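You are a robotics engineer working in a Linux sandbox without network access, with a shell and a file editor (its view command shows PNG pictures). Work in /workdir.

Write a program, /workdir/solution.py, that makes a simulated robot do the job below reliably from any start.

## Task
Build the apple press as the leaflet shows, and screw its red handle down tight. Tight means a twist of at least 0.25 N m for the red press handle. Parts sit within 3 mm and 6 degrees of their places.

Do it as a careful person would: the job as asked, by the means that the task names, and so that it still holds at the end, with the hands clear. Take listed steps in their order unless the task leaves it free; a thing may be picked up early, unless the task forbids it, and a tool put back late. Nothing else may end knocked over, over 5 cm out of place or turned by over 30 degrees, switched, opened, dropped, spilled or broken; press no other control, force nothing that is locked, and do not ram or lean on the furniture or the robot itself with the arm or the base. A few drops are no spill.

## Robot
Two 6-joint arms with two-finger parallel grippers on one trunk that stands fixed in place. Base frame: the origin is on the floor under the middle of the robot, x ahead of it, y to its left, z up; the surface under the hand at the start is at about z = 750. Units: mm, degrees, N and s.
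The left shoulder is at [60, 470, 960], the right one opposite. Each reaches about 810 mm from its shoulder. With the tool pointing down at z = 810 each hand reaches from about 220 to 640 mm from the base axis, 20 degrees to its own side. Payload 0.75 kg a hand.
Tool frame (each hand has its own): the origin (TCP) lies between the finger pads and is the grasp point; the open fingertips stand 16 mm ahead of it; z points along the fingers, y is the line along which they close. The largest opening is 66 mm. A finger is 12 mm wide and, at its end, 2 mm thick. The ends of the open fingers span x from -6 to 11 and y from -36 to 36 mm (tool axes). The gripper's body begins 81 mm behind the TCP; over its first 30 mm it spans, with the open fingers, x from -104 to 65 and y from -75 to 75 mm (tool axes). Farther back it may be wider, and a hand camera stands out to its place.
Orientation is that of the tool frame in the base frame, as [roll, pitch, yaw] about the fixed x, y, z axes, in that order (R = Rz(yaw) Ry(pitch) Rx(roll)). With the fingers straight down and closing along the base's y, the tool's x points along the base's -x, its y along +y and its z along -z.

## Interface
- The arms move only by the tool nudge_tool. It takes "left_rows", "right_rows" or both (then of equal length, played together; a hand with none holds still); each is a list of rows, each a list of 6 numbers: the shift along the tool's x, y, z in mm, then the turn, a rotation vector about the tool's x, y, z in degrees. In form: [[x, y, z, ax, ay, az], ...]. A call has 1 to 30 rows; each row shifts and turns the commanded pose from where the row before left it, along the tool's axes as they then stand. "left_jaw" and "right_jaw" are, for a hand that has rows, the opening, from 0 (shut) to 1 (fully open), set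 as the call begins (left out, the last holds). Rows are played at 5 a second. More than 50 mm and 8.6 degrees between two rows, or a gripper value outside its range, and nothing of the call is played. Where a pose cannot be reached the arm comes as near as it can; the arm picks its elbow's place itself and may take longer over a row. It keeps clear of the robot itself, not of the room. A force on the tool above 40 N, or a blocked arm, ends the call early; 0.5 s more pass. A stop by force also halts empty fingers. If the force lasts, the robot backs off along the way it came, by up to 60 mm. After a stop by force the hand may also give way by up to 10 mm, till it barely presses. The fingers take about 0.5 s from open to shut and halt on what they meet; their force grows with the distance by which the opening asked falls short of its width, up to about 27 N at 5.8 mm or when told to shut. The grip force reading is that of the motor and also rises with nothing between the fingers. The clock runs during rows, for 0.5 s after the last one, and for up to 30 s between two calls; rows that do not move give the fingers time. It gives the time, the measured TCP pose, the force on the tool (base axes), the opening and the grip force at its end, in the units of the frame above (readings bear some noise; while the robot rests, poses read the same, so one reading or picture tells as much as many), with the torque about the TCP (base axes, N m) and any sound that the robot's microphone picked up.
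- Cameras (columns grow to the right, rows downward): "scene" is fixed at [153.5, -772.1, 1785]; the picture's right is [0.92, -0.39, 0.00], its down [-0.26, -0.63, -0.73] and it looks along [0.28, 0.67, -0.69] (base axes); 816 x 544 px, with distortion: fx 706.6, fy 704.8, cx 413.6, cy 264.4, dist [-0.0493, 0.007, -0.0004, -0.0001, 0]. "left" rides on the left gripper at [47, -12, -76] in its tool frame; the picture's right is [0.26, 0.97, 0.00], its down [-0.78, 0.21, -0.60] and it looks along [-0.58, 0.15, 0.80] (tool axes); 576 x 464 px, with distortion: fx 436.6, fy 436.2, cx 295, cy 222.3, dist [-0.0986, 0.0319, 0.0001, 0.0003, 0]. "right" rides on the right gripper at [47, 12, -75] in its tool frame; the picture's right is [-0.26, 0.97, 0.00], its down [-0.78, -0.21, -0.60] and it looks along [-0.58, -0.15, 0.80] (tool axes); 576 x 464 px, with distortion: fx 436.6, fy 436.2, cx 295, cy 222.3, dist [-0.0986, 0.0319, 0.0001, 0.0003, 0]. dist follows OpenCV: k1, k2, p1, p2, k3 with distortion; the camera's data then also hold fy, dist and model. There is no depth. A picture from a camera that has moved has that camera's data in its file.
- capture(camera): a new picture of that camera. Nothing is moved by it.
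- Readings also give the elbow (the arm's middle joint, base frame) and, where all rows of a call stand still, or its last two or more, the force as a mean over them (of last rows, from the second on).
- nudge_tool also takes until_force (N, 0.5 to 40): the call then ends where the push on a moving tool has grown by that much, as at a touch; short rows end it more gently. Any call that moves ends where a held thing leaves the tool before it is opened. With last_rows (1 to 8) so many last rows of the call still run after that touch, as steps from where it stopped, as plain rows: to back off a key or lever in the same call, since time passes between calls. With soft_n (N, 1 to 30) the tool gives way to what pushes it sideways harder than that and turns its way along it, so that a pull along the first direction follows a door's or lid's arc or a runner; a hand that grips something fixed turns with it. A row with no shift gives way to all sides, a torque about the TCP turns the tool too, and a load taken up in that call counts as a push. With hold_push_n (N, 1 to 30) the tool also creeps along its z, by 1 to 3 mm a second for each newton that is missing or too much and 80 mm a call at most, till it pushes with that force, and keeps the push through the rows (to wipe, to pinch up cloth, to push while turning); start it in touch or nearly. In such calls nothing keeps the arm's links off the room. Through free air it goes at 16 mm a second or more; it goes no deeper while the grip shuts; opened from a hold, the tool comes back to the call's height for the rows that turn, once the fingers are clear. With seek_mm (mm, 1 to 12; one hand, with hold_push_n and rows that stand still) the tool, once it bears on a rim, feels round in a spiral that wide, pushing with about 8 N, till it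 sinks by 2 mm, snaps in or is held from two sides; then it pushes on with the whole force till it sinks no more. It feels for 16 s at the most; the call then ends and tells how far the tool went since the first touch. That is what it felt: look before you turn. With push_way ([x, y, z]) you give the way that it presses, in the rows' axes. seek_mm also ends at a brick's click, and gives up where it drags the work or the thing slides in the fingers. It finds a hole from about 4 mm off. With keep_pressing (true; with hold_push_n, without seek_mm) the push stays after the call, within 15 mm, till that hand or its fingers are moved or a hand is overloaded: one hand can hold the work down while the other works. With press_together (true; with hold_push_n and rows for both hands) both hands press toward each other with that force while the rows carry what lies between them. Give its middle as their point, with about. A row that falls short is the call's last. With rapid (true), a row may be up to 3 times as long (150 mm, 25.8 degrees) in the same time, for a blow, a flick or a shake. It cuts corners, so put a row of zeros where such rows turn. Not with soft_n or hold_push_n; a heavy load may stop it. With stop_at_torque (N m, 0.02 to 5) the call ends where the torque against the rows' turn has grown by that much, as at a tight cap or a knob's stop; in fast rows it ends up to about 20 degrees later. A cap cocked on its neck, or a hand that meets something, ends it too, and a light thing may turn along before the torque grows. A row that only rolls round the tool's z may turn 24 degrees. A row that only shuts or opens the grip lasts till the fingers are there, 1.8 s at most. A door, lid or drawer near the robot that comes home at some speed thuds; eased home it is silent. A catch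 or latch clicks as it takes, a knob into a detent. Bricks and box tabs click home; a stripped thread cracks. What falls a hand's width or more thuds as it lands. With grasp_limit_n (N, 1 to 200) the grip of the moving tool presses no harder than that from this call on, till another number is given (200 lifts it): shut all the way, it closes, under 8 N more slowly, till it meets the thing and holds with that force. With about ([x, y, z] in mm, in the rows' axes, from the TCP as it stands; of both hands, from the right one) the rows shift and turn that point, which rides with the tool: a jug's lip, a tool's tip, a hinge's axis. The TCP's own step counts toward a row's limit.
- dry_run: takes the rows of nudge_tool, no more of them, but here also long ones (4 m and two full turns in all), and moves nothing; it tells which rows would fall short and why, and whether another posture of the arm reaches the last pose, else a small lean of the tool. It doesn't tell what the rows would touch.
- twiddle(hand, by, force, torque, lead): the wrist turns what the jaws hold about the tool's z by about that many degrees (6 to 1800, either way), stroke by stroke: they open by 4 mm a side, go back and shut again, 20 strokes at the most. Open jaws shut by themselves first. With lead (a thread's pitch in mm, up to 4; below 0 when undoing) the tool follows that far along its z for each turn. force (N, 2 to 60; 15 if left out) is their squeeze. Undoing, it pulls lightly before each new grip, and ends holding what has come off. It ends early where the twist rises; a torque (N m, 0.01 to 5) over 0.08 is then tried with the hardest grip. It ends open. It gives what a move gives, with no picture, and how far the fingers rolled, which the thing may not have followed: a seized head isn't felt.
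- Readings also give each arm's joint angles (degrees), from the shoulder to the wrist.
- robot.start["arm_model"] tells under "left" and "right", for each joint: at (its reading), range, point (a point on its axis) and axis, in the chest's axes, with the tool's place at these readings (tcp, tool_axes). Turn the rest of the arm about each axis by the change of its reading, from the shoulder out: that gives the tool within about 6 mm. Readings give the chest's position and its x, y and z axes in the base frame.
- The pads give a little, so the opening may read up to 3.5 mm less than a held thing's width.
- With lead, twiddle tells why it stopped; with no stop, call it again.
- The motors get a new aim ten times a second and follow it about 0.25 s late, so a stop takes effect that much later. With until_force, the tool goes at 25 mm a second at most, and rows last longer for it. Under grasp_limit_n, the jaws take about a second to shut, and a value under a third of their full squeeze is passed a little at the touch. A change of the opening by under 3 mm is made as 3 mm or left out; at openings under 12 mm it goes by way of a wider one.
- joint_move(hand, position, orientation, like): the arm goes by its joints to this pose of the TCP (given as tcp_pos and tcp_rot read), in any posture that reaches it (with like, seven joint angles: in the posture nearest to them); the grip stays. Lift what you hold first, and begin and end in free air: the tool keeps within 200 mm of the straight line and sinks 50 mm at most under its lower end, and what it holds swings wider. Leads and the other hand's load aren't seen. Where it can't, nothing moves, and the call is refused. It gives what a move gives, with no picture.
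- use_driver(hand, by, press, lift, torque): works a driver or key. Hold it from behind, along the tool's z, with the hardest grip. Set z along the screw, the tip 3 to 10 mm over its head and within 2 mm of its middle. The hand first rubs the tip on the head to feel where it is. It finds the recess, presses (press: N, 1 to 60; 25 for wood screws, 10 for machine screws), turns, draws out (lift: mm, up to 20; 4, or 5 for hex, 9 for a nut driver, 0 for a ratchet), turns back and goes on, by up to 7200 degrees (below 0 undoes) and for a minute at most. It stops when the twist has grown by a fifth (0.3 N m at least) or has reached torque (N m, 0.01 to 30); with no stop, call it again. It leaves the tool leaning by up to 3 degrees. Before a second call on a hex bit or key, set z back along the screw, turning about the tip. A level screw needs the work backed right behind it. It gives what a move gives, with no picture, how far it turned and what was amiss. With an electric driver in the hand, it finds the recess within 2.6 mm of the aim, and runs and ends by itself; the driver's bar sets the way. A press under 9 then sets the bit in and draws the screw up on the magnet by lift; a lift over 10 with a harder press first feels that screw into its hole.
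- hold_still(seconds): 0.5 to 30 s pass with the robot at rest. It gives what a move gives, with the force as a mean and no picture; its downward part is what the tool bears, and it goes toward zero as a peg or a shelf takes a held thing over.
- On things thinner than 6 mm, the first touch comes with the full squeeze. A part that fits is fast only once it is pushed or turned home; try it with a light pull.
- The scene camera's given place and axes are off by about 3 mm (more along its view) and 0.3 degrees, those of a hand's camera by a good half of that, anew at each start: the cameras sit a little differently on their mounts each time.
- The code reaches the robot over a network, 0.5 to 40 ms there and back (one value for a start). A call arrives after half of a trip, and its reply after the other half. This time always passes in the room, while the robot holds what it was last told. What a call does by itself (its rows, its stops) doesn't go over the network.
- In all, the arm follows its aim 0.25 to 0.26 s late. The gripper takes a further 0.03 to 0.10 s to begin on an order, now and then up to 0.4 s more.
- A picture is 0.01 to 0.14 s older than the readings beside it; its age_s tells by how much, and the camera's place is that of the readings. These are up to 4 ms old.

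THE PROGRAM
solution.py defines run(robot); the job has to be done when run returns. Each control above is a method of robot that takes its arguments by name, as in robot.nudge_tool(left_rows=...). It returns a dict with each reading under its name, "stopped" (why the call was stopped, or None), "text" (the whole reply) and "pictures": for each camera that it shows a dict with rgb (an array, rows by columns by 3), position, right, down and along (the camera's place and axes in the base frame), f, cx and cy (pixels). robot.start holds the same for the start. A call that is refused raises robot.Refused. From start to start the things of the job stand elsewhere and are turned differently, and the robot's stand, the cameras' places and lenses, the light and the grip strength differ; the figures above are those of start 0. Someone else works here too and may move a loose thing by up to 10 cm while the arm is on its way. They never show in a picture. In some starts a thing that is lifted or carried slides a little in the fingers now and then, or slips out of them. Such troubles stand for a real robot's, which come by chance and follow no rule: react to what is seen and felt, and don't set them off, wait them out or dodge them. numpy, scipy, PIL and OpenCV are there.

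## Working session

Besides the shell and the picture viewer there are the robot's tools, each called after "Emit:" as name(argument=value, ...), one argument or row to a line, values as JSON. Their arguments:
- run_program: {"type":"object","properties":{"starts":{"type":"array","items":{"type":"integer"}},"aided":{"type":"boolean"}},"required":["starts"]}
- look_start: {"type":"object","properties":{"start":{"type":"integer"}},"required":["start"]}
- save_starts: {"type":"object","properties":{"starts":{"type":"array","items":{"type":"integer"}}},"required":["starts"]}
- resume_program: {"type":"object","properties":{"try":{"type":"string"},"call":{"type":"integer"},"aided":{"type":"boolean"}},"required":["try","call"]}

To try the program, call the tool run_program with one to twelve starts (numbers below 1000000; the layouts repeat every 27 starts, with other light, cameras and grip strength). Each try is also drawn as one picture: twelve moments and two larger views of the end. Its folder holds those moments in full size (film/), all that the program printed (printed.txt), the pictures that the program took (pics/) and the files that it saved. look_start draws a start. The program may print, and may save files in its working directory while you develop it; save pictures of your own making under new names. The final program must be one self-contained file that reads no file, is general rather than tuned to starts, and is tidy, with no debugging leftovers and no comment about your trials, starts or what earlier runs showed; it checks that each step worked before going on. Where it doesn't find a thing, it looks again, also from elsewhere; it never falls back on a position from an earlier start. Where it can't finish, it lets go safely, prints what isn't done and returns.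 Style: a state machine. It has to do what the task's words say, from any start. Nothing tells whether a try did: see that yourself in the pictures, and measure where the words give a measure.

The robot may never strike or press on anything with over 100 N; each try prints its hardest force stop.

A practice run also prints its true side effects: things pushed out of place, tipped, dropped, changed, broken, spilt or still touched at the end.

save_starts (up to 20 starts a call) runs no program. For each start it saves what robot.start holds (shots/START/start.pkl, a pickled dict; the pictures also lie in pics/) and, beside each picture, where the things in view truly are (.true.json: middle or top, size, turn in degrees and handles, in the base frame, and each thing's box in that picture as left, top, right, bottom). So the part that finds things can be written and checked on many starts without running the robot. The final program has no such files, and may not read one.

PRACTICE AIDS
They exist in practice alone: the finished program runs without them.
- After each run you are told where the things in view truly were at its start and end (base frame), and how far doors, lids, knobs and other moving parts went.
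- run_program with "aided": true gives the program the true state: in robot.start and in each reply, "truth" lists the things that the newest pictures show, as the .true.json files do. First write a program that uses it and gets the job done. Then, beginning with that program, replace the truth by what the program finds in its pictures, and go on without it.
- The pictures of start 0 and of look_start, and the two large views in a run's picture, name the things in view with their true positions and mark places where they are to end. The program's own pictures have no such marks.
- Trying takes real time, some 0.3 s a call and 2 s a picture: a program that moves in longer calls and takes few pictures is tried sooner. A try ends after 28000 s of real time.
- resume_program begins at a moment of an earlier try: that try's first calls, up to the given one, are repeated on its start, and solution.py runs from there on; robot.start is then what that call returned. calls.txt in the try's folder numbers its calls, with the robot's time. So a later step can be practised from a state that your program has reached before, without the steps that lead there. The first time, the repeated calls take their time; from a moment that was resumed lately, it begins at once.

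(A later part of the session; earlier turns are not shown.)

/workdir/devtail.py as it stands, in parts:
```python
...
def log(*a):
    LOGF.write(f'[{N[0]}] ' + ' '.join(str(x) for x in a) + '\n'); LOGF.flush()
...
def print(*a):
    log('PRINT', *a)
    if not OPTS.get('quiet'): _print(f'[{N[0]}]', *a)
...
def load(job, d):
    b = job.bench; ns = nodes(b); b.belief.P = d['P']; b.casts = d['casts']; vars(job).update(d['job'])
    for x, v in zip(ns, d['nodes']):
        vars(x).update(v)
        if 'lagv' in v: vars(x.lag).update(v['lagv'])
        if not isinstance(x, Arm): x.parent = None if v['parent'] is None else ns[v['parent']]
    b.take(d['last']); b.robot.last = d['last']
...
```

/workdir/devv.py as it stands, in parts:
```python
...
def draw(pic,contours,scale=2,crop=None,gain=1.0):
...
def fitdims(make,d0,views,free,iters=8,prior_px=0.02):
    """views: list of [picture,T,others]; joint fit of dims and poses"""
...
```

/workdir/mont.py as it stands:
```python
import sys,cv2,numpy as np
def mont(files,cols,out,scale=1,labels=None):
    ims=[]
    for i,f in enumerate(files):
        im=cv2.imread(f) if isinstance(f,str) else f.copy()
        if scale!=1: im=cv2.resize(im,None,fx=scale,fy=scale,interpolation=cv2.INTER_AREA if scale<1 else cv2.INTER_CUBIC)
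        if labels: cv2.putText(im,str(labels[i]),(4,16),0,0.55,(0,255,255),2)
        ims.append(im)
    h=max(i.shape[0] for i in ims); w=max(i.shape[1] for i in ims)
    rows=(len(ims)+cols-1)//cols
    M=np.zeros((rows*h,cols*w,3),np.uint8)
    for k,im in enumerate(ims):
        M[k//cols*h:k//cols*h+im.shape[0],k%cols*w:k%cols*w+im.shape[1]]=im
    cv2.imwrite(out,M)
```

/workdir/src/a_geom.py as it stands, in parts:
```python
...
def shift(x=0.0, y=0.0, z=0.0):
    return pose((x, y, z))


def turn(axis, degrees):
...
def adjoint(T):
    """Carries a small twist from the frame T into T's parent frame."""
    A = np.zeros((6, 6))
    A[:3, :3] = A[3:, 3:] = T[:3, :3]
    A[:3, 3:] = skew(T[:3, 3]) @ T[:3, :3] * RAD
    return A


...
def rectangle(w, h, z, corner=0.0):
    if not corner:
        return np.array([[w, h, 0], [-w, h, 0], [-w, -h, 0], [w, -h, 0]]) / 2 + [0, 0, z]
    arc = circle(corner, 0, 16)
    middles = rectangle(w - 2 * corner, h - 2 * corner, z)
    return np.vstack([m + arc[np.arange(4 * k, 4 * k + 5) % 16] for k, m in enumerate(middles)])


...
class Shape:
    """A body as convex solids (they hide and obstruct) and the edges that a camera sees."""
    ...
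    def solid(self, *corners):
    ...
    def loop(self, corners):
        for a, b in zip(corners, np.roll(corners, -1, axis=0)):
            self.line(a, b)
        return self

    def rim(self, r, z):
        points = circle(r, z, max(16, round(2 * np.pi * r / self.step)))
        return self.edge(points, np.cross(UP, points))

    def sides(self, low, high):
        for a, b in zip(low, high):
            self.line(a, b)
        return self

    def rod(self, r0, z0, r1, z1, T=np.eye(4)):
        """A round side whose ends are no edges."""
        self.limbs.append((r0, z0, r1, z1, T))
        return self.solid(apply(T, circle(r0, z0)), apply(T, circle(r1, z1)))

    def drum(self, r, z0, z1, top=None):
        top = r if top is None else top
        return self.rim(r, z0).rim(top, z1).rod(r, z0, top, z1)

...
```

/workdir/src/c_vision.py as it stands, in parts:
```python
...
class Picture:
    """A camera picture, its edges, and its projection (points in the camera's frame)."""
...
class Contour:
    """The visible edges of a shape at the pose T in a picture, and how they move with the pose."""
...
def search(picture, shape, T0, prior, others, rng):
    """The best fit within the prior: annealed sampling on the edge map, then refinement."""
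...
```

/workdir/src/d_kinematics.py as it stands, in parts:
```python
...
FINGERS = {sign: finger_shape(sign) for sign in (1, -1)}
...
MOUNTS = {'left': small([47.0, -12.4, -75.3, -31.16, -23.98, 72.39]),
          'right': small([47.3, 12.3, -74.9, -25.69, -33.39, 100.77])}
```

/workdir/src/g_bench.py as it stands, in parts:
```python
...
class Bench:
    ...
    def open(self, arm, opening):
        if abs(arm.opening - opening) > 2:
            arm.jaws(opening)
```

Emit:
resume_program(
  try="013_start1",
  call=180,
)

```text
start 1: the program ran to its end; ended at 454 s after 126 calls; force stops 0; side effects: press stave9 is still touched; picture: runs/014_start1/film.png
truly, at the start (base frame, mm): steel juice pan middle [494.0, 430.0, 772.0], turned -90.0 degrees; black slotted floor middle [460.0, 602.0, 777.0], turned -177.0 degrees; beech stave middle [313.0, 78.0, 807.0], turned 0.0 degrees; beech stave middle [313.0, 33.0, 807.0], turned 0.0 degrees; beech stave middle [313.0, -12.0, 807.0], turned 0.0 degrees; beech stave middle [313.0, -57.0, 807.0], turned 0.0 degrees; beech stave middle [313.0, -102.0, 807.0], turned 0.0 degrees; beech stave middle [313.0, -147.0, 807.0], turned 0.0 degrees; beech stave middle [368.0, 78.0, 807.0], turned 0.0 degrees; beech stave middle [368.0, 33.0, 807.0], turned 0.0 degrees; beech stave middle [368.0, -12.0, 807.0], turned 0.0 degrees; beech stave middle [368.0, -57.0, 807.0], turned 0.0 degrees; beech stave middle [368.0, -102.0, 807.0], turned 0.0 degrees; beech stave middle [368.0, -147.0, 807.0], turned 0.0 degrees; steel hoop middle [509.0, 33.0, 771.0], turned -8.0 degrees; green press piston middle [473.0, -208.0, 800.0], turned 7.0 degrees
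truly, at the end (base frame, mm): steel juice pan middle [469.0, 230.0, 802.0], turned -90.0 degrees; black slotted floor middle [483.0, 230.0, 811.0], turned -180.0 degrees; beech stave middle [535.0, 230.0, 841.0], turned 0.0 degrees; beech stave middle [483.0, 178.0, 841.0], turned 90.0 degrees; beech stave middle [509.0, 185.0, 841.0], turned 120.0 degrees; beech stave middle [457.0, 185.0, 841.0], turned 60.0 degrees; beech stave middle [313.0, -102.0, 807.0], turned 0.0 degrees; beech stave middle [313.0, -147.0, 807.0], turned 0.0 degrees; beech stave middle [528.0, 204.0, 841.0], turned -30.0 degrees; beech stave middle [528.0, 256.0, 841.0], turned 30.0 degrees; beech stave middle [509.0, 275.0, 841.0], turned 60.0 degrees; beech stave middle [483.0, 281.0, 856.0], turned 101.0 degrees; beech stave middle [368.0, -102.0, 807.0], turned 0.0 degrees; beech stave middle [368.0, -147.0, 807.0], turned 0.0 degrees; steel hoop middle [509.0, 33.0, 771.0], turned -8.0 degrees; green press piston middle [473.0, -208.0, 800.0], turned 7.0 degrees
[306] lower: the stave is stuck 10 mm over its place
seated 9 troubles 1 real 311 cpu 14
```

```bash
cd /workdir; grep -E "move|height|PRINT|REPLY|BAD|cpu" runs/014_start1/log.txt | cut -c1-190; echo; tail -42 runs/014_start1/log.txt | cut -c1-150
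```

```text
[180]   move left stave at [364.  35. 764.] w8 lean 0 merit 8.5 final True to [523. 259. 798.] [-55.  43.  65.  -0.  72.  35.] [-25.  35.  72.   0.  72.  35.]
[201]   height 0.3
[205]   move left stave at [310.  35. 764.] w8 lean 0 merit 7.8 final True to [478. 182. 797.] [-60.  37.  76.  -0.  67.  29.] [-34.  35.  72.   0.  72. -35.]
[218]   see r stand n163 s0.57 u8 d321 BAD off [-0.7 -1.2 -0.4 -0.2 -0.1 -0.6] sd [0.8 0.6 0.8 0.2 0.3 0.3]
[218]   see r floor n433 s0.64 u10 d302 BAD off [ 0.1 -0.4  0.1 -0.  -0.2  0.5] sd [0.6 0.4 0.3 0.2 0.3 0.3]
[222]   see r stand n161 s0.58 u9 d321 BAD off [-1.  -0.7  0.  -0.1 -0.  -0.5] sd [0.7 0.5 0.4 0.2 0.2 0.2]
[222]   see r floor n415 s0.65 u8 d302 BAD off [-0.  -0.3  0.   0.1 -0.2  0.5] sd [0.5 0.4 0.3 0.2 0.2 0.3]
[224]   height 0.3
[228]   see r stand n162 s0.57 u9 d321 BAD off [-0.9 -0.9  0.1 -0.1  0.  -0.4] sd [0.7 0.4 0.4 0.2 0.2 0.2]
[228]   move left stave at [365. -10. 764.] w8 lean 0 merit 8.8 final True to [504. 279. 797.] [-58.  53.  46.   0.  81.  32.] [-23.  30.  80.   0.  69.   6.]
[246]   see r floor n302 s0.64 u3 d348 BAD off [ 0.3 -0.2  0.1  0.   0.1  0.3] sd [0.3 0.6 0.5 0.3 0.2 0.2]
[248]   height -0.3
[252]   see r floor n309 s0.63 u11 d347 BAD off [ 0.7 -0.6  0.2 -0.1  0.1  0.3] sd [0.3 0.6 0.5 0.3 0.2 0.2]
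[252]   move left stave at [310. -55. 764.] w8 lean 12 merit 7.5 final True to [452. 189. 797.] [-63.  46.  60.  -6.  64.  29.] [-36.  23.  94.   2.  51.  -8.]
[269]   see r stand n157 s0.62 u20 d336 BAD off [-0.8  2.   2.6  0.2  0.2  0.2] sd [0.7 0.9 0.8 0.3 0.2 0.3]
[273]   see r stand n164 s0.48 u4 d335 BAD off [ 0.4  0.7  0.2  0.  -0.1 -0. ] sd [0.3 0.8 0.4 0.3 0.2 0.2]
[275]   height 0.6
[279]   see r stand n163 s0.52 u5 d335 BAD off [ 0.   0.8  0.1 -0.  -0.1 -0.1] sd [0.3 0.8 0.4 0.3 0.2 0.2]
[279]   move left stave at [365. -55. 764.] w8 lean 12 merit 7.1 final True to [478. 286. 797.] [-58.  53.  46.  -7.  71.  33.] [-26.  19. 100.   7.  50. -31.]
[295]   see r stand n196 s0.72 u79 d370 BAD off [-3.8  2.7 -0.1  0.1  0.1  0.2] sd [0.7 0.8 0.9 0.3 0.2 0.2]
[295]   see r pan n320 s0.40 u4 d345 BAD off [ 0.8 -0.5  0.8 -0.1 -0.1 -0.1] sd [0.6 0.7 0.9 0.3 0.2 0.2]
[295]   see r floor n316 s0.73 u79 d342 BAD off [-4.2  2.2  0.5  0.2  0.4 -0.1] sd [0.6 0.7 0.9 0.3 0.2 0.2]
[300]   see r stave n64 s0.69 u81 d355 BAD off [-1.7 -4.2  0.1 -0.8  1.  -4. ] sd [1.4 0.7 1.  0.3 0.8 0.7]
[306] PRINT lower: the stave is stuck 10 mm over its place

[279]   move left stave at [365. -55. 764.] w8 lean 12 merit 7.1 final True to [478. 286. 797.] [-58.  53.  46.  -7.  71.  33.] [-26.  19. 100.   7.  
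[279] == approach seated 9 t 415.6
[280]   jaws l 66.0 -> 66.1
[281]   swing r [ 30. -55. 145.   5.  46. -72.] miss [-0.  -0.  -0.2 -0.   0.4 -0.5] w66.1
[282]   swing l [-57.  49.  46.  -7.  76.  33.] miss [-0.4  0.1 -0.3  0.1  0.5 -0.1] w66.1
[283]   see l rack n73 s0.84 u1 d202 OK off [ 0.1 -0.2  0.1  0.1 -0.1  0. ] sd [0.6 0.6 0.5 0.3 0.2 0.2]
[283]   see l stave n98 s0.87 u0 d208 OK off [-0.1 -0.1  0.  -0.2 -0.1  0.1] sd [0.5 0.6 0.6 1.  0.8 1.2]
[283] == grasp seated 9 t 422.4
[284]   jaws l 40.0 -> 40.0
[285]   glide l miss [ 1.7 -1.3  0.3] [-0.3 -0.3  0.3]  F [ 0 -1  2] w40.0
[286]   glide l miss [ 0.6  3.  -4. ] [0.7 0.3 0.2]  F [-3  5  0] w40.0
[287]   glide l miss [ 3.2 -2.1  4.9] [-0.7 -0.4  0.2]  F [ 0  0 -2] w40.0
[288]   glide l miss [0.7 0.9 1.6] [-0.2 -0.  -0.1]  F [ 4 -8  0] w40.0
[289]   jaws l 0.0 -> 7.0
[290]   glide l miss [-0.5  0.5  0.7] [-0.1  0.1 -0. ]  F [ 1 -1 -3] w7.0
[290] == carry seated 9 t 431.5
[291]   swing l [-57.  47.  38.  -7.  85.  33.] miss [-0.  -0.5  0.8  0.  -0.4  0.1] w7.0
[292]   swing l [-26.  11.  77.   6.  81. -27.] miss [ 0.   0.3 -0.5  0.2  0.2 -0.2] w7.0
[293]   swing l [-26.  13.  89.   6.  68. -28.] miss [ 0.  -0.  -0.2  0.   0.2  0. ] w7.0
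[294]   swing r [  56.   35.   81.   -2.  -21. -170.] miss [ 0.1  0.1 -0.1  0.5  0.4 -0.6] w66.1
[294] == align seated 9 t 438.2
[295]   see r stand n196 s0.72 u79 d370 BAD off [-3.8  2.7 -0.1  0.1  0.1  0.2] sd [0.7 0.8 0.9 0.3 0.2 0.2]
[295]   see r pan n320 s0.40 u4 d345 BAD off [ 0.8 -0.5  0.8 -0.1 -0.1 -0.1] sd [0.6 0.7 0.9 0.3 0.2 0.2]
[295]   see r floor n316 s0.73 u79 d342 BAD off [-4.2  2.2  0.5  0.2  0.4 -0.1] sd [0.6 0.7 0.9 0.3 0.2 0.2]
[295]   see r stave n99 s0.78 u25 d306 OK off [-1.2  4.2  0.2  0.6  0.5 -4.6] sd [1.7 4.1 1.9 2.5 1.  1. ]
[296]   glide l miss [-0.9 -0.2 -0.3] [ 0.   0.3 -0.3]  F [-3  2  0] w7.0
[296] == lower seated 9 t 439.4
[297]   glide l miss [-1.1 -1.   0.1] [ 0.1  0.1 -0.3]  F [1 0 0] w7.0
[298]   glide l miss [ 0.6 -0.8  0.2] [ 0.1 -0.   0.2]  F [0 0 1] w7.0
[299]   glide l miss [-0.1 -0.3 -0.6] [-0.2 -0.2  0.3]  F [1 1 2] w7.0
[300]   see r stand n179 s0.76 u2 d369 OK off [ 0.7 -0.   0.1 -0.  -0.3 -0. ] sd [0.7 0.8 0.8 0.3 0.2 0.2]
[300]   see r pan n307 s0.88 u0 d345 OK off [ 0.   0.1  0.1 -0.1 -0.1  0.1] sd [0.3 0.6 0.5 0.3 0.2 0.2]
[300]   see r floor n302 s0.77 u4 d342 OK off [-0.1 -0.3  0.3  0.  -0.2 -0.4] sd [0.3 0.6 0.5 0.3 0.2 0.2]
[300]   see r stave n64 s0.69 u81 d355 BAD off [-1.7 -4.2  0.1 -0.8  1.  -4. ] sd [1.4 0.7 1.  0.3 0.8 0.7]
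[300]   see r stave n66 s0.85 u13 d363 OK off [  3.4  -5.4  -5.7  -0.9  -1.9 -10.1] sd [ 4.9 15.8  6.1 10.   3.2  3.1]
[301]   glide l miss [-0.6  0.9 -1.2] [0. 0. 0.]  F [-2  1  0] w7.0
[302]   glide l miss [-0.8  1.  -0.9] [0.1 0.1 0.1]  F [-3  2  0] w7.0
[303]   glide l miss [0.  0.5 0.6] [0.1 0.1 0.1]  F [-4  2 -1] w7.0
[304]   glide l miss [ 6.5  0.8 10.3] [-0.5 -1.7 -0.2] push3 F [ 2  0 19] w7.0
[305]   glide l miss [-0.2  0.3  5.5] [-0.  -0.2 -0.4]  F [-1  1 -2] w7.0
[306]   glide l miss [ 1.2 -1.2  4.3] [-0.  -0.1 -0.3]  F [-5  1  4] w7.0
[306] PRINT lower: the stave is stuck 10 mm over its place
```

```bash
cd /workdir; python3 - <<'E'
import glob,os,json,numpy as np
run='runs/014_start1'
fs=sorted(glob.glob(run+'/pics/*.png'),key=lambda f:int(os.path.basename(f).split('_')[0])); caps=[int(l.split()[0]) for l in open(run+'/calls.txt') if 'capture' in l]
pics=dict(zip(caps[::-1],fs[::-1]))
for n in sorted(pics):
    j=json.load(open(pics[n][:-4]+'.json'))
    if 'right' in pics[n]: print(n,os.path.basename(pics[n]),j.get('position'),j.get('along'),j.get('age_s'))
print(j.keys())
E
python3 show.py 014 295 300 cols=2 scale=1.2; sed -n 292,301p runs/014_start1/calls.txt
```

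```text
180 214_right.png [324.7, 50.0, 973.6] [0.6382, 0.651, -0.4109] 0.03
193 228_right.png [443.5, 58.4, 1006.5] [0.2322, 0.7932, -0.5628] 0.023
197 232_right.png [443.5, 58.6, 1006.6] [0.2319, 0.7945, -0.5612] 0.022
205 241_right.png [443.4, 58.7, 1005.5] [0.2291, 0.7955, -0.561] 0.036
218 255_right.png [265.8, 90.5, 959.3] [0.8083, 0.4773, -0.3448] 0.028
222 260_right.png [266.1, 91.1, 959.4] [0.8087, 0.4786, -0.3421] 0.02
228 266_right.png [266.2, 91.7, 959.3] [0.809, 0.4791, -0.3406] 0.015
242 281_right.png [558.0, 29.4, 1055.3] [-0.1621, 0.7634, -0.6252] 0.043
246 285_right.png [558.0, 29.8, 1055.7] [-0.1624, 0.7644, -0.6239] 0.029
252 292_right.png [557.9, 30.5, 1055.4] [-0.1632, 0.7648, -0.6233] 0.017
269 310_right.png [454.2, -22.9, 976.2] [0.0486, 0.8957, -0.442] 0.022
273 314_right.png [454.4, -22.4, 975.7] [0.0485, 0.8957, -0.4421] 0.021
279 320_right.png [454.8, -22.0, 975.6] [0.0482, 0.8959, -0.4416] 0.043
295 337_right.png [407.8, 44.1, 1070.3] [0.2137, 0.7534, -0.6218] 0.031
300 343_right.png [407.3, 45.0, 1070.5] [0.2132, 0.7539, -0.6214] 0.026
dict_keys(['position', 'right', 'down', 'along', 'f', 'cx', 'cy', 'fy', 'dist', 'model', 'age_s'])
292 434.1 s joint_move
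293 435.0 s joint_move
294 438.2 s joint_move
295 438.2 s capture
296 439.4 s nudge_tool
297 441.0 s nudge_tool
298 442.5 s nudge_tool
299 444.0 s nudge_tool
300 444.1 s capture
301 445.5 s nudge_tool
```

View /workdir/v/a.png

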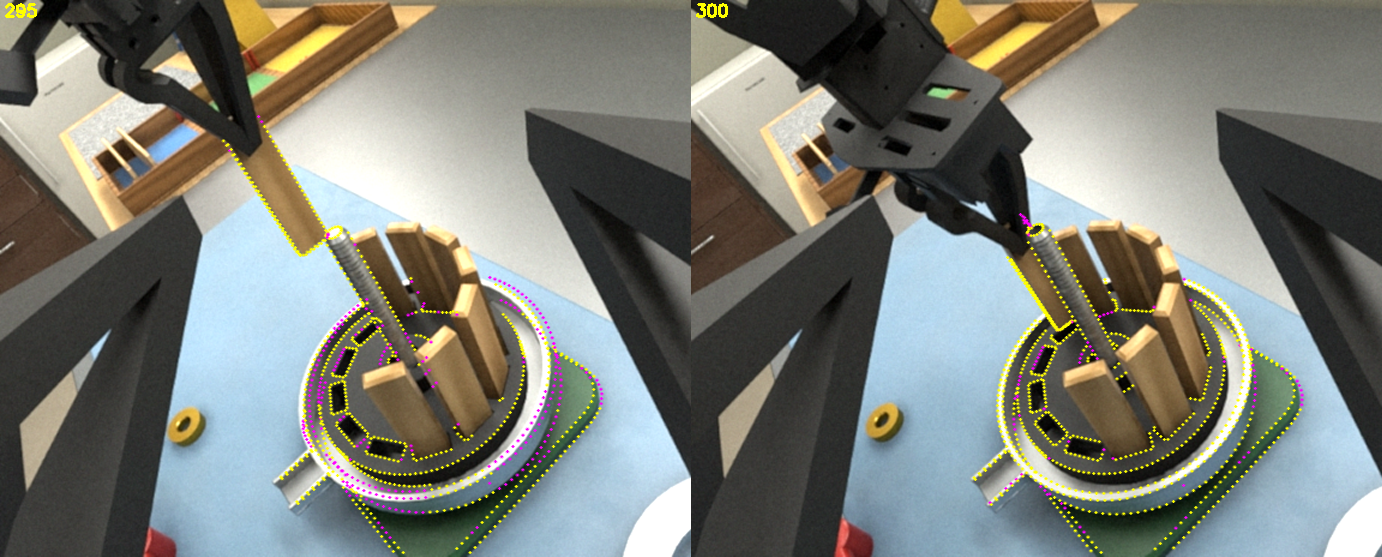

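```bash
cd /workdir; cat devv.py | head -70; cat t5.py | head -60; ls runs/009_start1 | tr '\n' ' '; grep "see . stand" runs/009_start1/log.txt | cut -c1-60
```

```text
import pickle,json,sys
from mont import mont
import glob
for f in sorted(glob.glob('/workdir/src/*.py')): exec(compile(open(f).read(),f,'exec'))
np.set_printoptions(suppress=True,precision=2,linewidth=160)
def draw(pic,contours,scale=2,crop=None,gain=1.0):
    im=cv2.resize(np.clip(pic.rgb[...,::-1]*gain,0,255).astype(np.uint8),None,fx=scale,fy=scale,interpolation=cv2.INTER_CUBIC)
    for c in contours:
        if not len(c): continue
        w=c.offsets(1.0)[1]
        for p,ww in zip(c.pixels,w):
            cv2.circle(im,tuple(np.round(((p+0.5)*scale-0.5)*8).astype(int)),9,(0,255,255) if ww>0.4 else (255,0,255),-1,cv2.LINE_AA,3)
    if crop:
        P=np.vstack([c.pixels for c in contours if len(c)] or [np.array([[200,200]])]); m=((P.min(0)+P.max(0))/2*scale).astype(int)
        x=int(np.clip(m[0]-crop//2,0,im.shape[1]-crop)); y=int(np.clip(m[1]-crop//2,0,im.shape[0]-crop))
        im=im[y:y+crop,x:x+crop]
    return im
def camprior(T,smm,sdeg,omm=1,odeg=0.1):
    A=adjoint(inv(T))
    return A@np.diag([smm**2]*3+[sdeg**2]*3)@A.T+np.diag([omm**2]*3+[odeg**2]*3)
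def fitdims(make,d0,views,free,iters=8,prior_px=0.02):
    """views: list of [picture,T,others]; joint fit of dims and poses"""
    d=dict(d0)
    for it in range(iters):
        sh=make(d); H=np.eye(len(free))*prior_px; g=np.zeros(len(free)); back=[]
        pert=[make({**d,k:d[k]+0.01}) for k in free]
        sc=[]
        for v in views:
            pic,T,oth=v[:3]
            c=Contour(pic,sh,T,oth)
            if len(c)<10: back.append(None); continue
            off,w=c.offsets(max(1.0,3.0*0.7**it)); sc.append(c.offsets(1.0)[1].mean())
            eye=inv(T)[:3,3]; P0=sh.outline(eye)[0]
            from scipy.spatial import cKDTree
            Jd=np.zeros((len(c),len(free)))
            for k,s2 in enumerate(pert):
                P1=s2.outline(eye)[0]; dd,ii=cKDTree(P1).query(c.points)
                Jd[:,k]=((pic.project(apply(T,P1[ii]))-c.pixels)*c.normals).sum(1)/0.01*(dd<0.05)
            A=c.across; Hp=(A.T*w)@A+(v[3] if len(v)>3 else np.eye(6)*0.05); Hi=np.linalg.inv(Hp); B=(A.T*w)@Jd; gp=(A.T*w)@off
            H+=(Jd.T*w)@Jd-B.T@Hi@B; g+=(Jd.T*w)@off-B.T@Hi@gp; back.append((Hi,B,gp))
        s=np.linalg.solve(H,g)
        for k,x in zip(free,s): d[k]+=x
        for v,b in zip(views,back):
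            if b: v[1]=v[1]@small(b[0]@(b[2]-b[1]@s))
    print({k:round(float(d[k]),2) for k in free},'score',np.mean(sc).round(3),'sd',np.sqrt(np.diag(np.linalg.inv(H))))
    return d
from devv import *
rng=np.random.default_rng(0)
def pan(d):
    s=Shape(4); s.drum(d['R'],d['f'],d['H'],bore=d['ri']); s.solid(circle(d['R'],0),circle(d['R'],d['f']))
    s.loop(rectangle(d['k'],d['k'],d['f']))
    for sg in (1,-1):
        y=sg*d['sw']; 
        s.line([79,y,d['sh']],[d['sl'],y,d['sh']]); y=sg*d['si']; s.line([79,y,d['sh']],[d['sl'],y,d['sh']])
    s.line([d['sl'],-9,d['sf']],[d['sl'],9,d['sf']])
    return s
def floor(d):
    s=Shape(3); s.drum(d['R'],0,d['t']); s.drum(d['rh'],d['t'],d['H']); s.loop(rectangle(d['k'],d['k'],d['H']))
    for k in range(12):
        T=turn('z',30*k+d['ph'])@shift(d['rs'])
        s.loop(apply(T,rectangle(d['a'],d['b'],d['t'])))
    return s
def hoop(d): return Shape(4).drum(d['R'],0,d['H'],bore=d['ri'])
def piston(d): return Shape(3).drum(d['R'],0,d['t']).drum(d['r'],d['t'],d['H']).rim(d['ri'],d['H'])
def washer(d): return Shape(2).drum(d['R'],0,d['H']).rim(d['ri'],d['H'])
def handle(d):
    s=Shape(2.5).drum(d['R'],0,d['h'])
    for sg in (1,-1):
        s.prism(rectangle(d['L']-12,d['w'],d['z0'])+[sg*(d['L']+12)/2,0,0],rectangle(d['L']-12,d['w'],d['z1'])+[sg*(d['L']+12)/2,0,0])
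    return s
def stave(d,s=None,T=np.eye(4)):
    s=s or Shape(3)
    a,b,c=[apply(T,x) for x in (rectangle(d['a'],d['b'],d['z0']),rectangle(d['a'],d['b'],d['z1']),rectangle(d['a2'],d['b2'],90))]
    s.solid(a,b,c).loop(b).loop(c)
    for p,q in zip(a,b): s.line(p,q)
    return s
def rack(d):
    s=Shape(4)
    for i in range(2):
        for j in range(6):
            stave(d,s,shift(55*i,-45*j)); s.loop(rectangle(d['ha'],d['hb'],d['h'])+[55*i,-45*j,0])
    a=[rectangle(d['w'],d['l'],z,d['c'])+[27.5,-112.5,0] for z in (0,d['h'])]
    s.solid(*a).loop(a[1])
    return s
c=lambda a:np.array([np.cos(a*RAD),np.sin(a*RAD),0])
S={'pan':(pan,dict(R=80,f=3,H=20,ri=76.5,k=19,sw=12,si=10,sh=14,sl=108,sf=6),['R'],shift(*(np.array([610,395,762])-14*c(13-90)))@turn('z',13-90)),
'floor':(floor,dict(R=66,t=15,rh=17.5,H=30,k=19,ph=0,rs=52,a=12,b=24),['R'],shift(392,437,762)@turn('z',28)),
'hoop':(hoop,dict(R=62,H=19,ri=44),['R','H'],shift(568,0,762)),
'piston':(piston,dict(R=42,t=6,r=12,H=82,ri=6.5),['R','H'],shift(613,-158,762)),
'washer':(washer,dict(R=16,H=9,ri=7),['R'],shift(335,178,762)),
'handle':(handle,dict(R=14,h=26,L=50,w=11,z0=16,z1=26),['L'],shift(350,283,762)@turn('z',-10)),
'rack':(rack,dict(a=8,b=20,z0=10,z1=87,a2=5,b2=17,ha=11,hb=23,h=20,w=85,l=270,c=8),['z0'],shift(363,28,762))}
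if __name__=='__main__':
  L=pickle.load(open('runs/007_start5/log.pkl','rb')); ims=[]
  for name in sys.argv[1:]:
    make,D,fix,W=S[name]
    pics=[Picture(l['pic']) for l in L if l['name']==name]
    for rep in range(2):
        views=[]
        for pic in pics:
            T0=inv(pic.told)@W
            A=adjoint(inv(T0)@inv(pic.told)@pic.told@pose((0,0,0),None)); 
            Tt=inv(T0)@shift(0,-8,88)@turn('x',36)  # rough tool frame, object coordinates
            A=adjoint(Tt); P=A@np.diag(np.array([4,4,4,2,2,4])**2.)@A.T+np.diag(np.array([6 if name in('washer','handle') else 1]*2+[.5,.1,.1,10 if name=='handle' else .5])**2.)
            f=search(pic,make(D),T0,P,[],rng); views.append([pic,f.T,[]]); 
            if rep: print(round(f.score,2),end=' ')
calls.txt cp_0031.pkl cp_0067.pkl film film.png log.txt ov_0003_scene.pkl ov_0005_left.pkl ov_0008_left.pkl ov_0011_left.pkl ov_0014_left.pkl ov_0018_left.pkl ov_0021_right.pkl ov_0023_right.pkl ov_0026_right.pkl ov_0029_right.pkl ov_0031_right.pkl ov_0033_left.pkl ov_0035_left.pkl ov_0048_right.pkl ov_0058_right.pkl ov_0067_right.pkl ov_0071_left.pkl ov_0073_left.pkl pics printed.txt solution.py start.pkl [5]   see l stand n560 s0.82 u8 d311 OK off [-12.2  -3.6   0
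[11]   see l stand n501 s0.82 u3 d361 OK off [-0.4  6.   0.2
[18]   see l stand n469 s0.77 u3 d356 OK off [-2.2 -1.4  0.4
[21]   see r stand n562 s0.80 u4 d323 OK off [10.3  5.4  4.2
[26]   see r stand n416 s0.82 u2 d425 OK off [-3.6 -1.7 -3.1
[31]   see r stand n391 s0.74 u7 d345 OK off [ 0.4  0.7 -1.5
[33]   see l stand n140 s0.56 u9 d352 BAD off [ 2.1  2.2  1.
[48]   see r stand n447 s0.76 u2 d339 OK off [ 0.1 -0.7 -0.5
[58]   see r stand n234 s0.66 u3 d337 OK off [ 0.7  0.  -0.1
[67]   see r stand n193 s0.75 u1 d336 OK off [ 0.1  0.4 -0.1
[73]   see l stand n207 s0.64 u10 d509 BAD off [-0.2 -0.8 -1
```

```bash
cd /workdir; python3 show.py 009 5 26 31 48 cols=2 scale=1.3 gain=1.5
```

```text
(no output)
```

View /workdir/v/a.png

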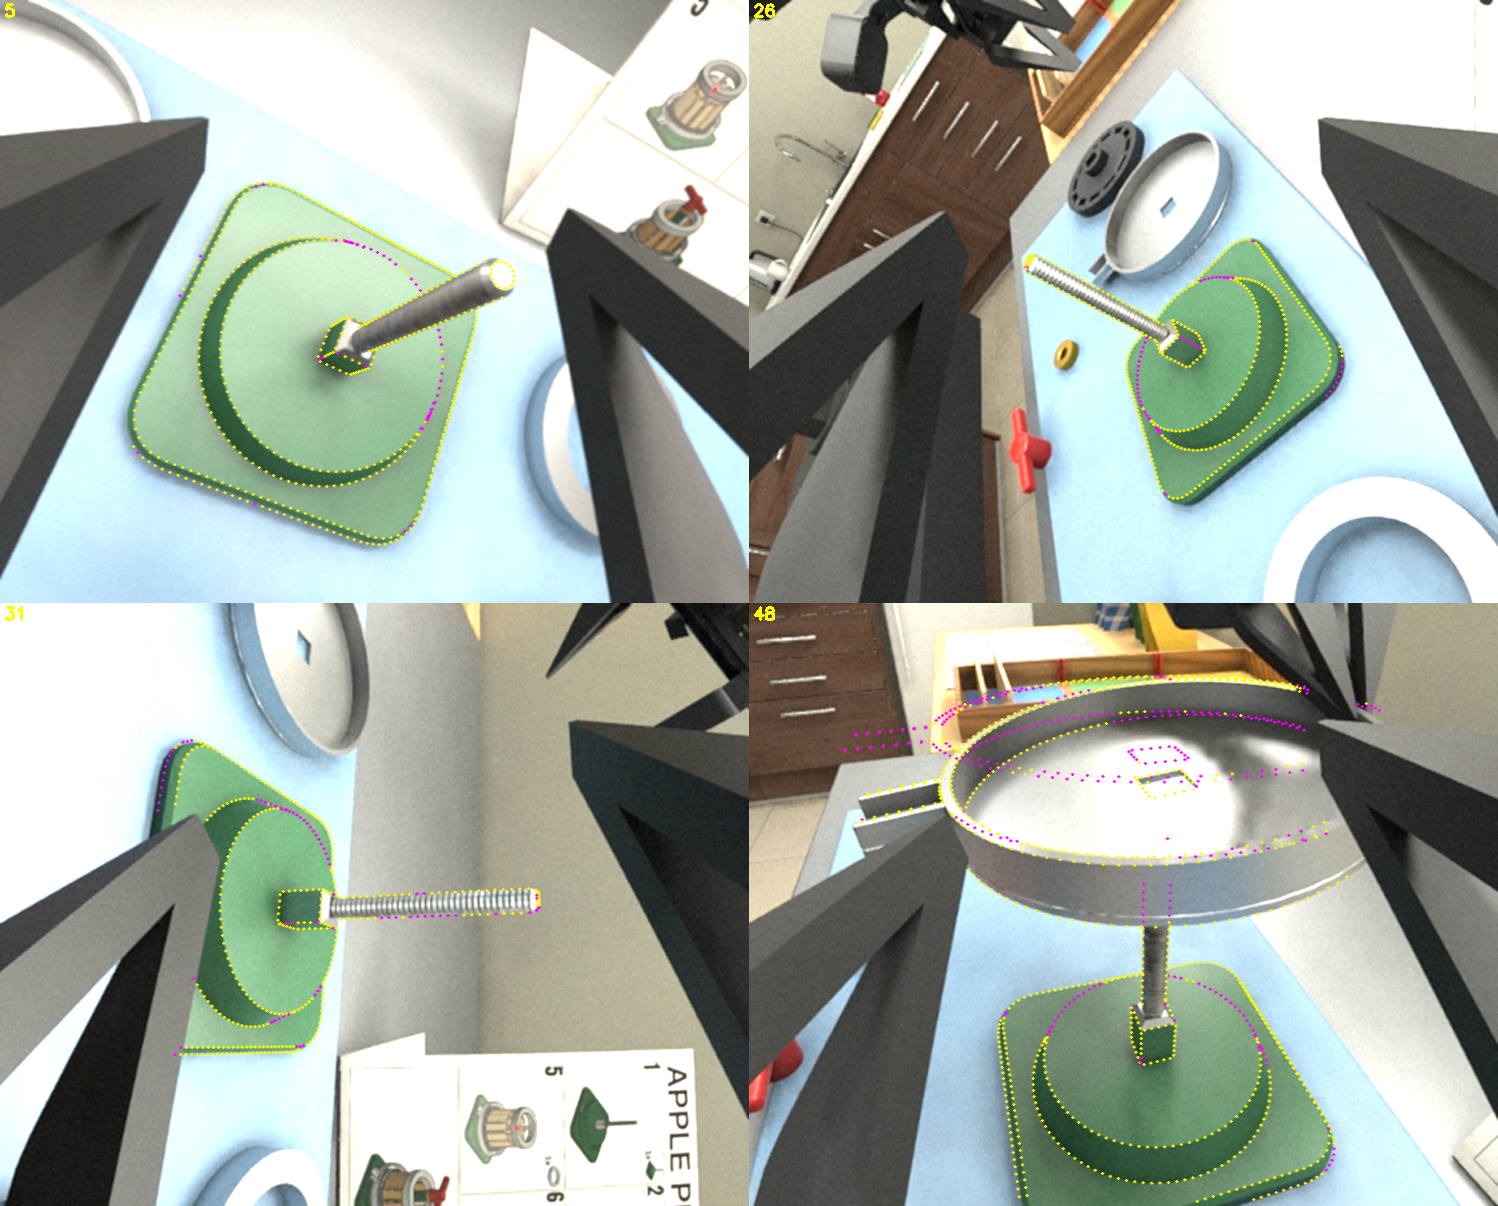

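```bash
cd /workdir; cat >> devv.py <<'E'
import os
def runpics(run):
    run=glob.glob('/workdir/runs/'+run+'*')[0]
    fs=sorted(glob.glob(run+'/pics/*.png'),key=lambda f:int(os.path.basename(f).split('_')[0])); caps=[int(l.split()[0]) for l in open(run+'/calls.txt') if 'capture' in l]
    return dict(zip(caps[::-1],fs[::-1]))
def loadpic(f):
    d=json.load(open(f[:-4]+'.json')); d['rgb']=cv2.imread(f)[...,::-1]; return Picture(d)
E
cat > t20.py <<'E'
from devv import *
rng=np.random.default_rng(0)
def make(d):
    foot, top = rectangle(d['w'], d['w'], d['z0'], d['c']), rectangle(d['w2'], d['w2'], d['t'], d['c2'])
    low, high = rectangle(d['k'], d['k'], 30), rectangle(d['k'], d['k'], d['hk'])
    s = Shape().solid(foot, top).loop(foot).loop(top).drum(d['r0'], d['t'], 30, d['r1'])
    s.solid(low, high, rectangle(11, 11, d['hk']+5)).loop(low).loop(high).sides(low, high)
    return s.rod(d['rs'], d['hk']+5, d['rs'], d['H'] - 2.2).rod(d['rs'], d['H'] - 2.2, d['rt'], d['H']).rim(d['rt'], d['H'])
D=dict(w=163,z0=1,c=26,w2=155,t=11.6,c2=22.1,k=18.2,hk=57.1,r0=66.2,r1=58.3,rs=5.85,H=170.3,rt=3.96)
views=[]
for run,xy in (('009',(483,230)),('010_start2',None),('010_start3',None)):
    P=runpics(run); fol=glob.glob('runs/'+run+'*')[0]
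    for l in open(fol+'/log.txt'):
        if ' stand n' in l and 'see' in l and 'OK' in l and int(l.split()[4][1:])>380:
            n=int(l.split()[0][1:-1]); pic=loadpic(P[n])
            if xy is None:
                xy2=[float(v) for v in [x for x in open(fol+'/log.txt') if 'found s stand' in x][0].split('[')[2].split(']')[0].split()[:2]]
            else: xy2=xy
            T0=inv(pic.told)@shift(*xy2,762); Tt=inv(T0)@shift(0,-8,88)@turn('x',36); A=adjoint(Tt)
            oth=[(FINGERS[s],inv(MOUNTS['left' if 'left' in P[n] else 'right'])@shift(y=33*s),1.5) for s in (1,-1)]
            f=search(pic,make(D),T0,A@np.diag(np.array([5,5,5,2,2,4.])**2)@A.T+np.eye(6)*.3,oth,rng); print(run,n,round(f.score,2))
            if f.score>.68: views.append([pic,f.T,oth])
d=fitdims(make,D,views,[k for k in D if k!='r1'],10)
mont([draw(v[0],[Contour(v[0],make(d),v[1],v[2])],1.6,560,1.4) for v in views[:6]],3,'v/a.png',1)
E
python3 t20.py
```

```text
009 5 0.8
009 11 0.8
009 18 0.77
009 21 0.78
009 26 0.82
009 31 0.78
009 48 0.7
{'w': 161.97, 'z0': 0.91, 'c': 25.21, 'w2': 155.71, 't': 11.23, 'c2': 22.69, 'k': 18.18, 'hk': 57.33, 'r0': 66.33, 'rs': 5.76, 'H': 170.79, 'rt': 3.83} score 0.825 sd [0.15 0.18 0.31 0.12 0.1  0.25 0.09 0.17 0.06 0.03 0.2  0.08]
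```

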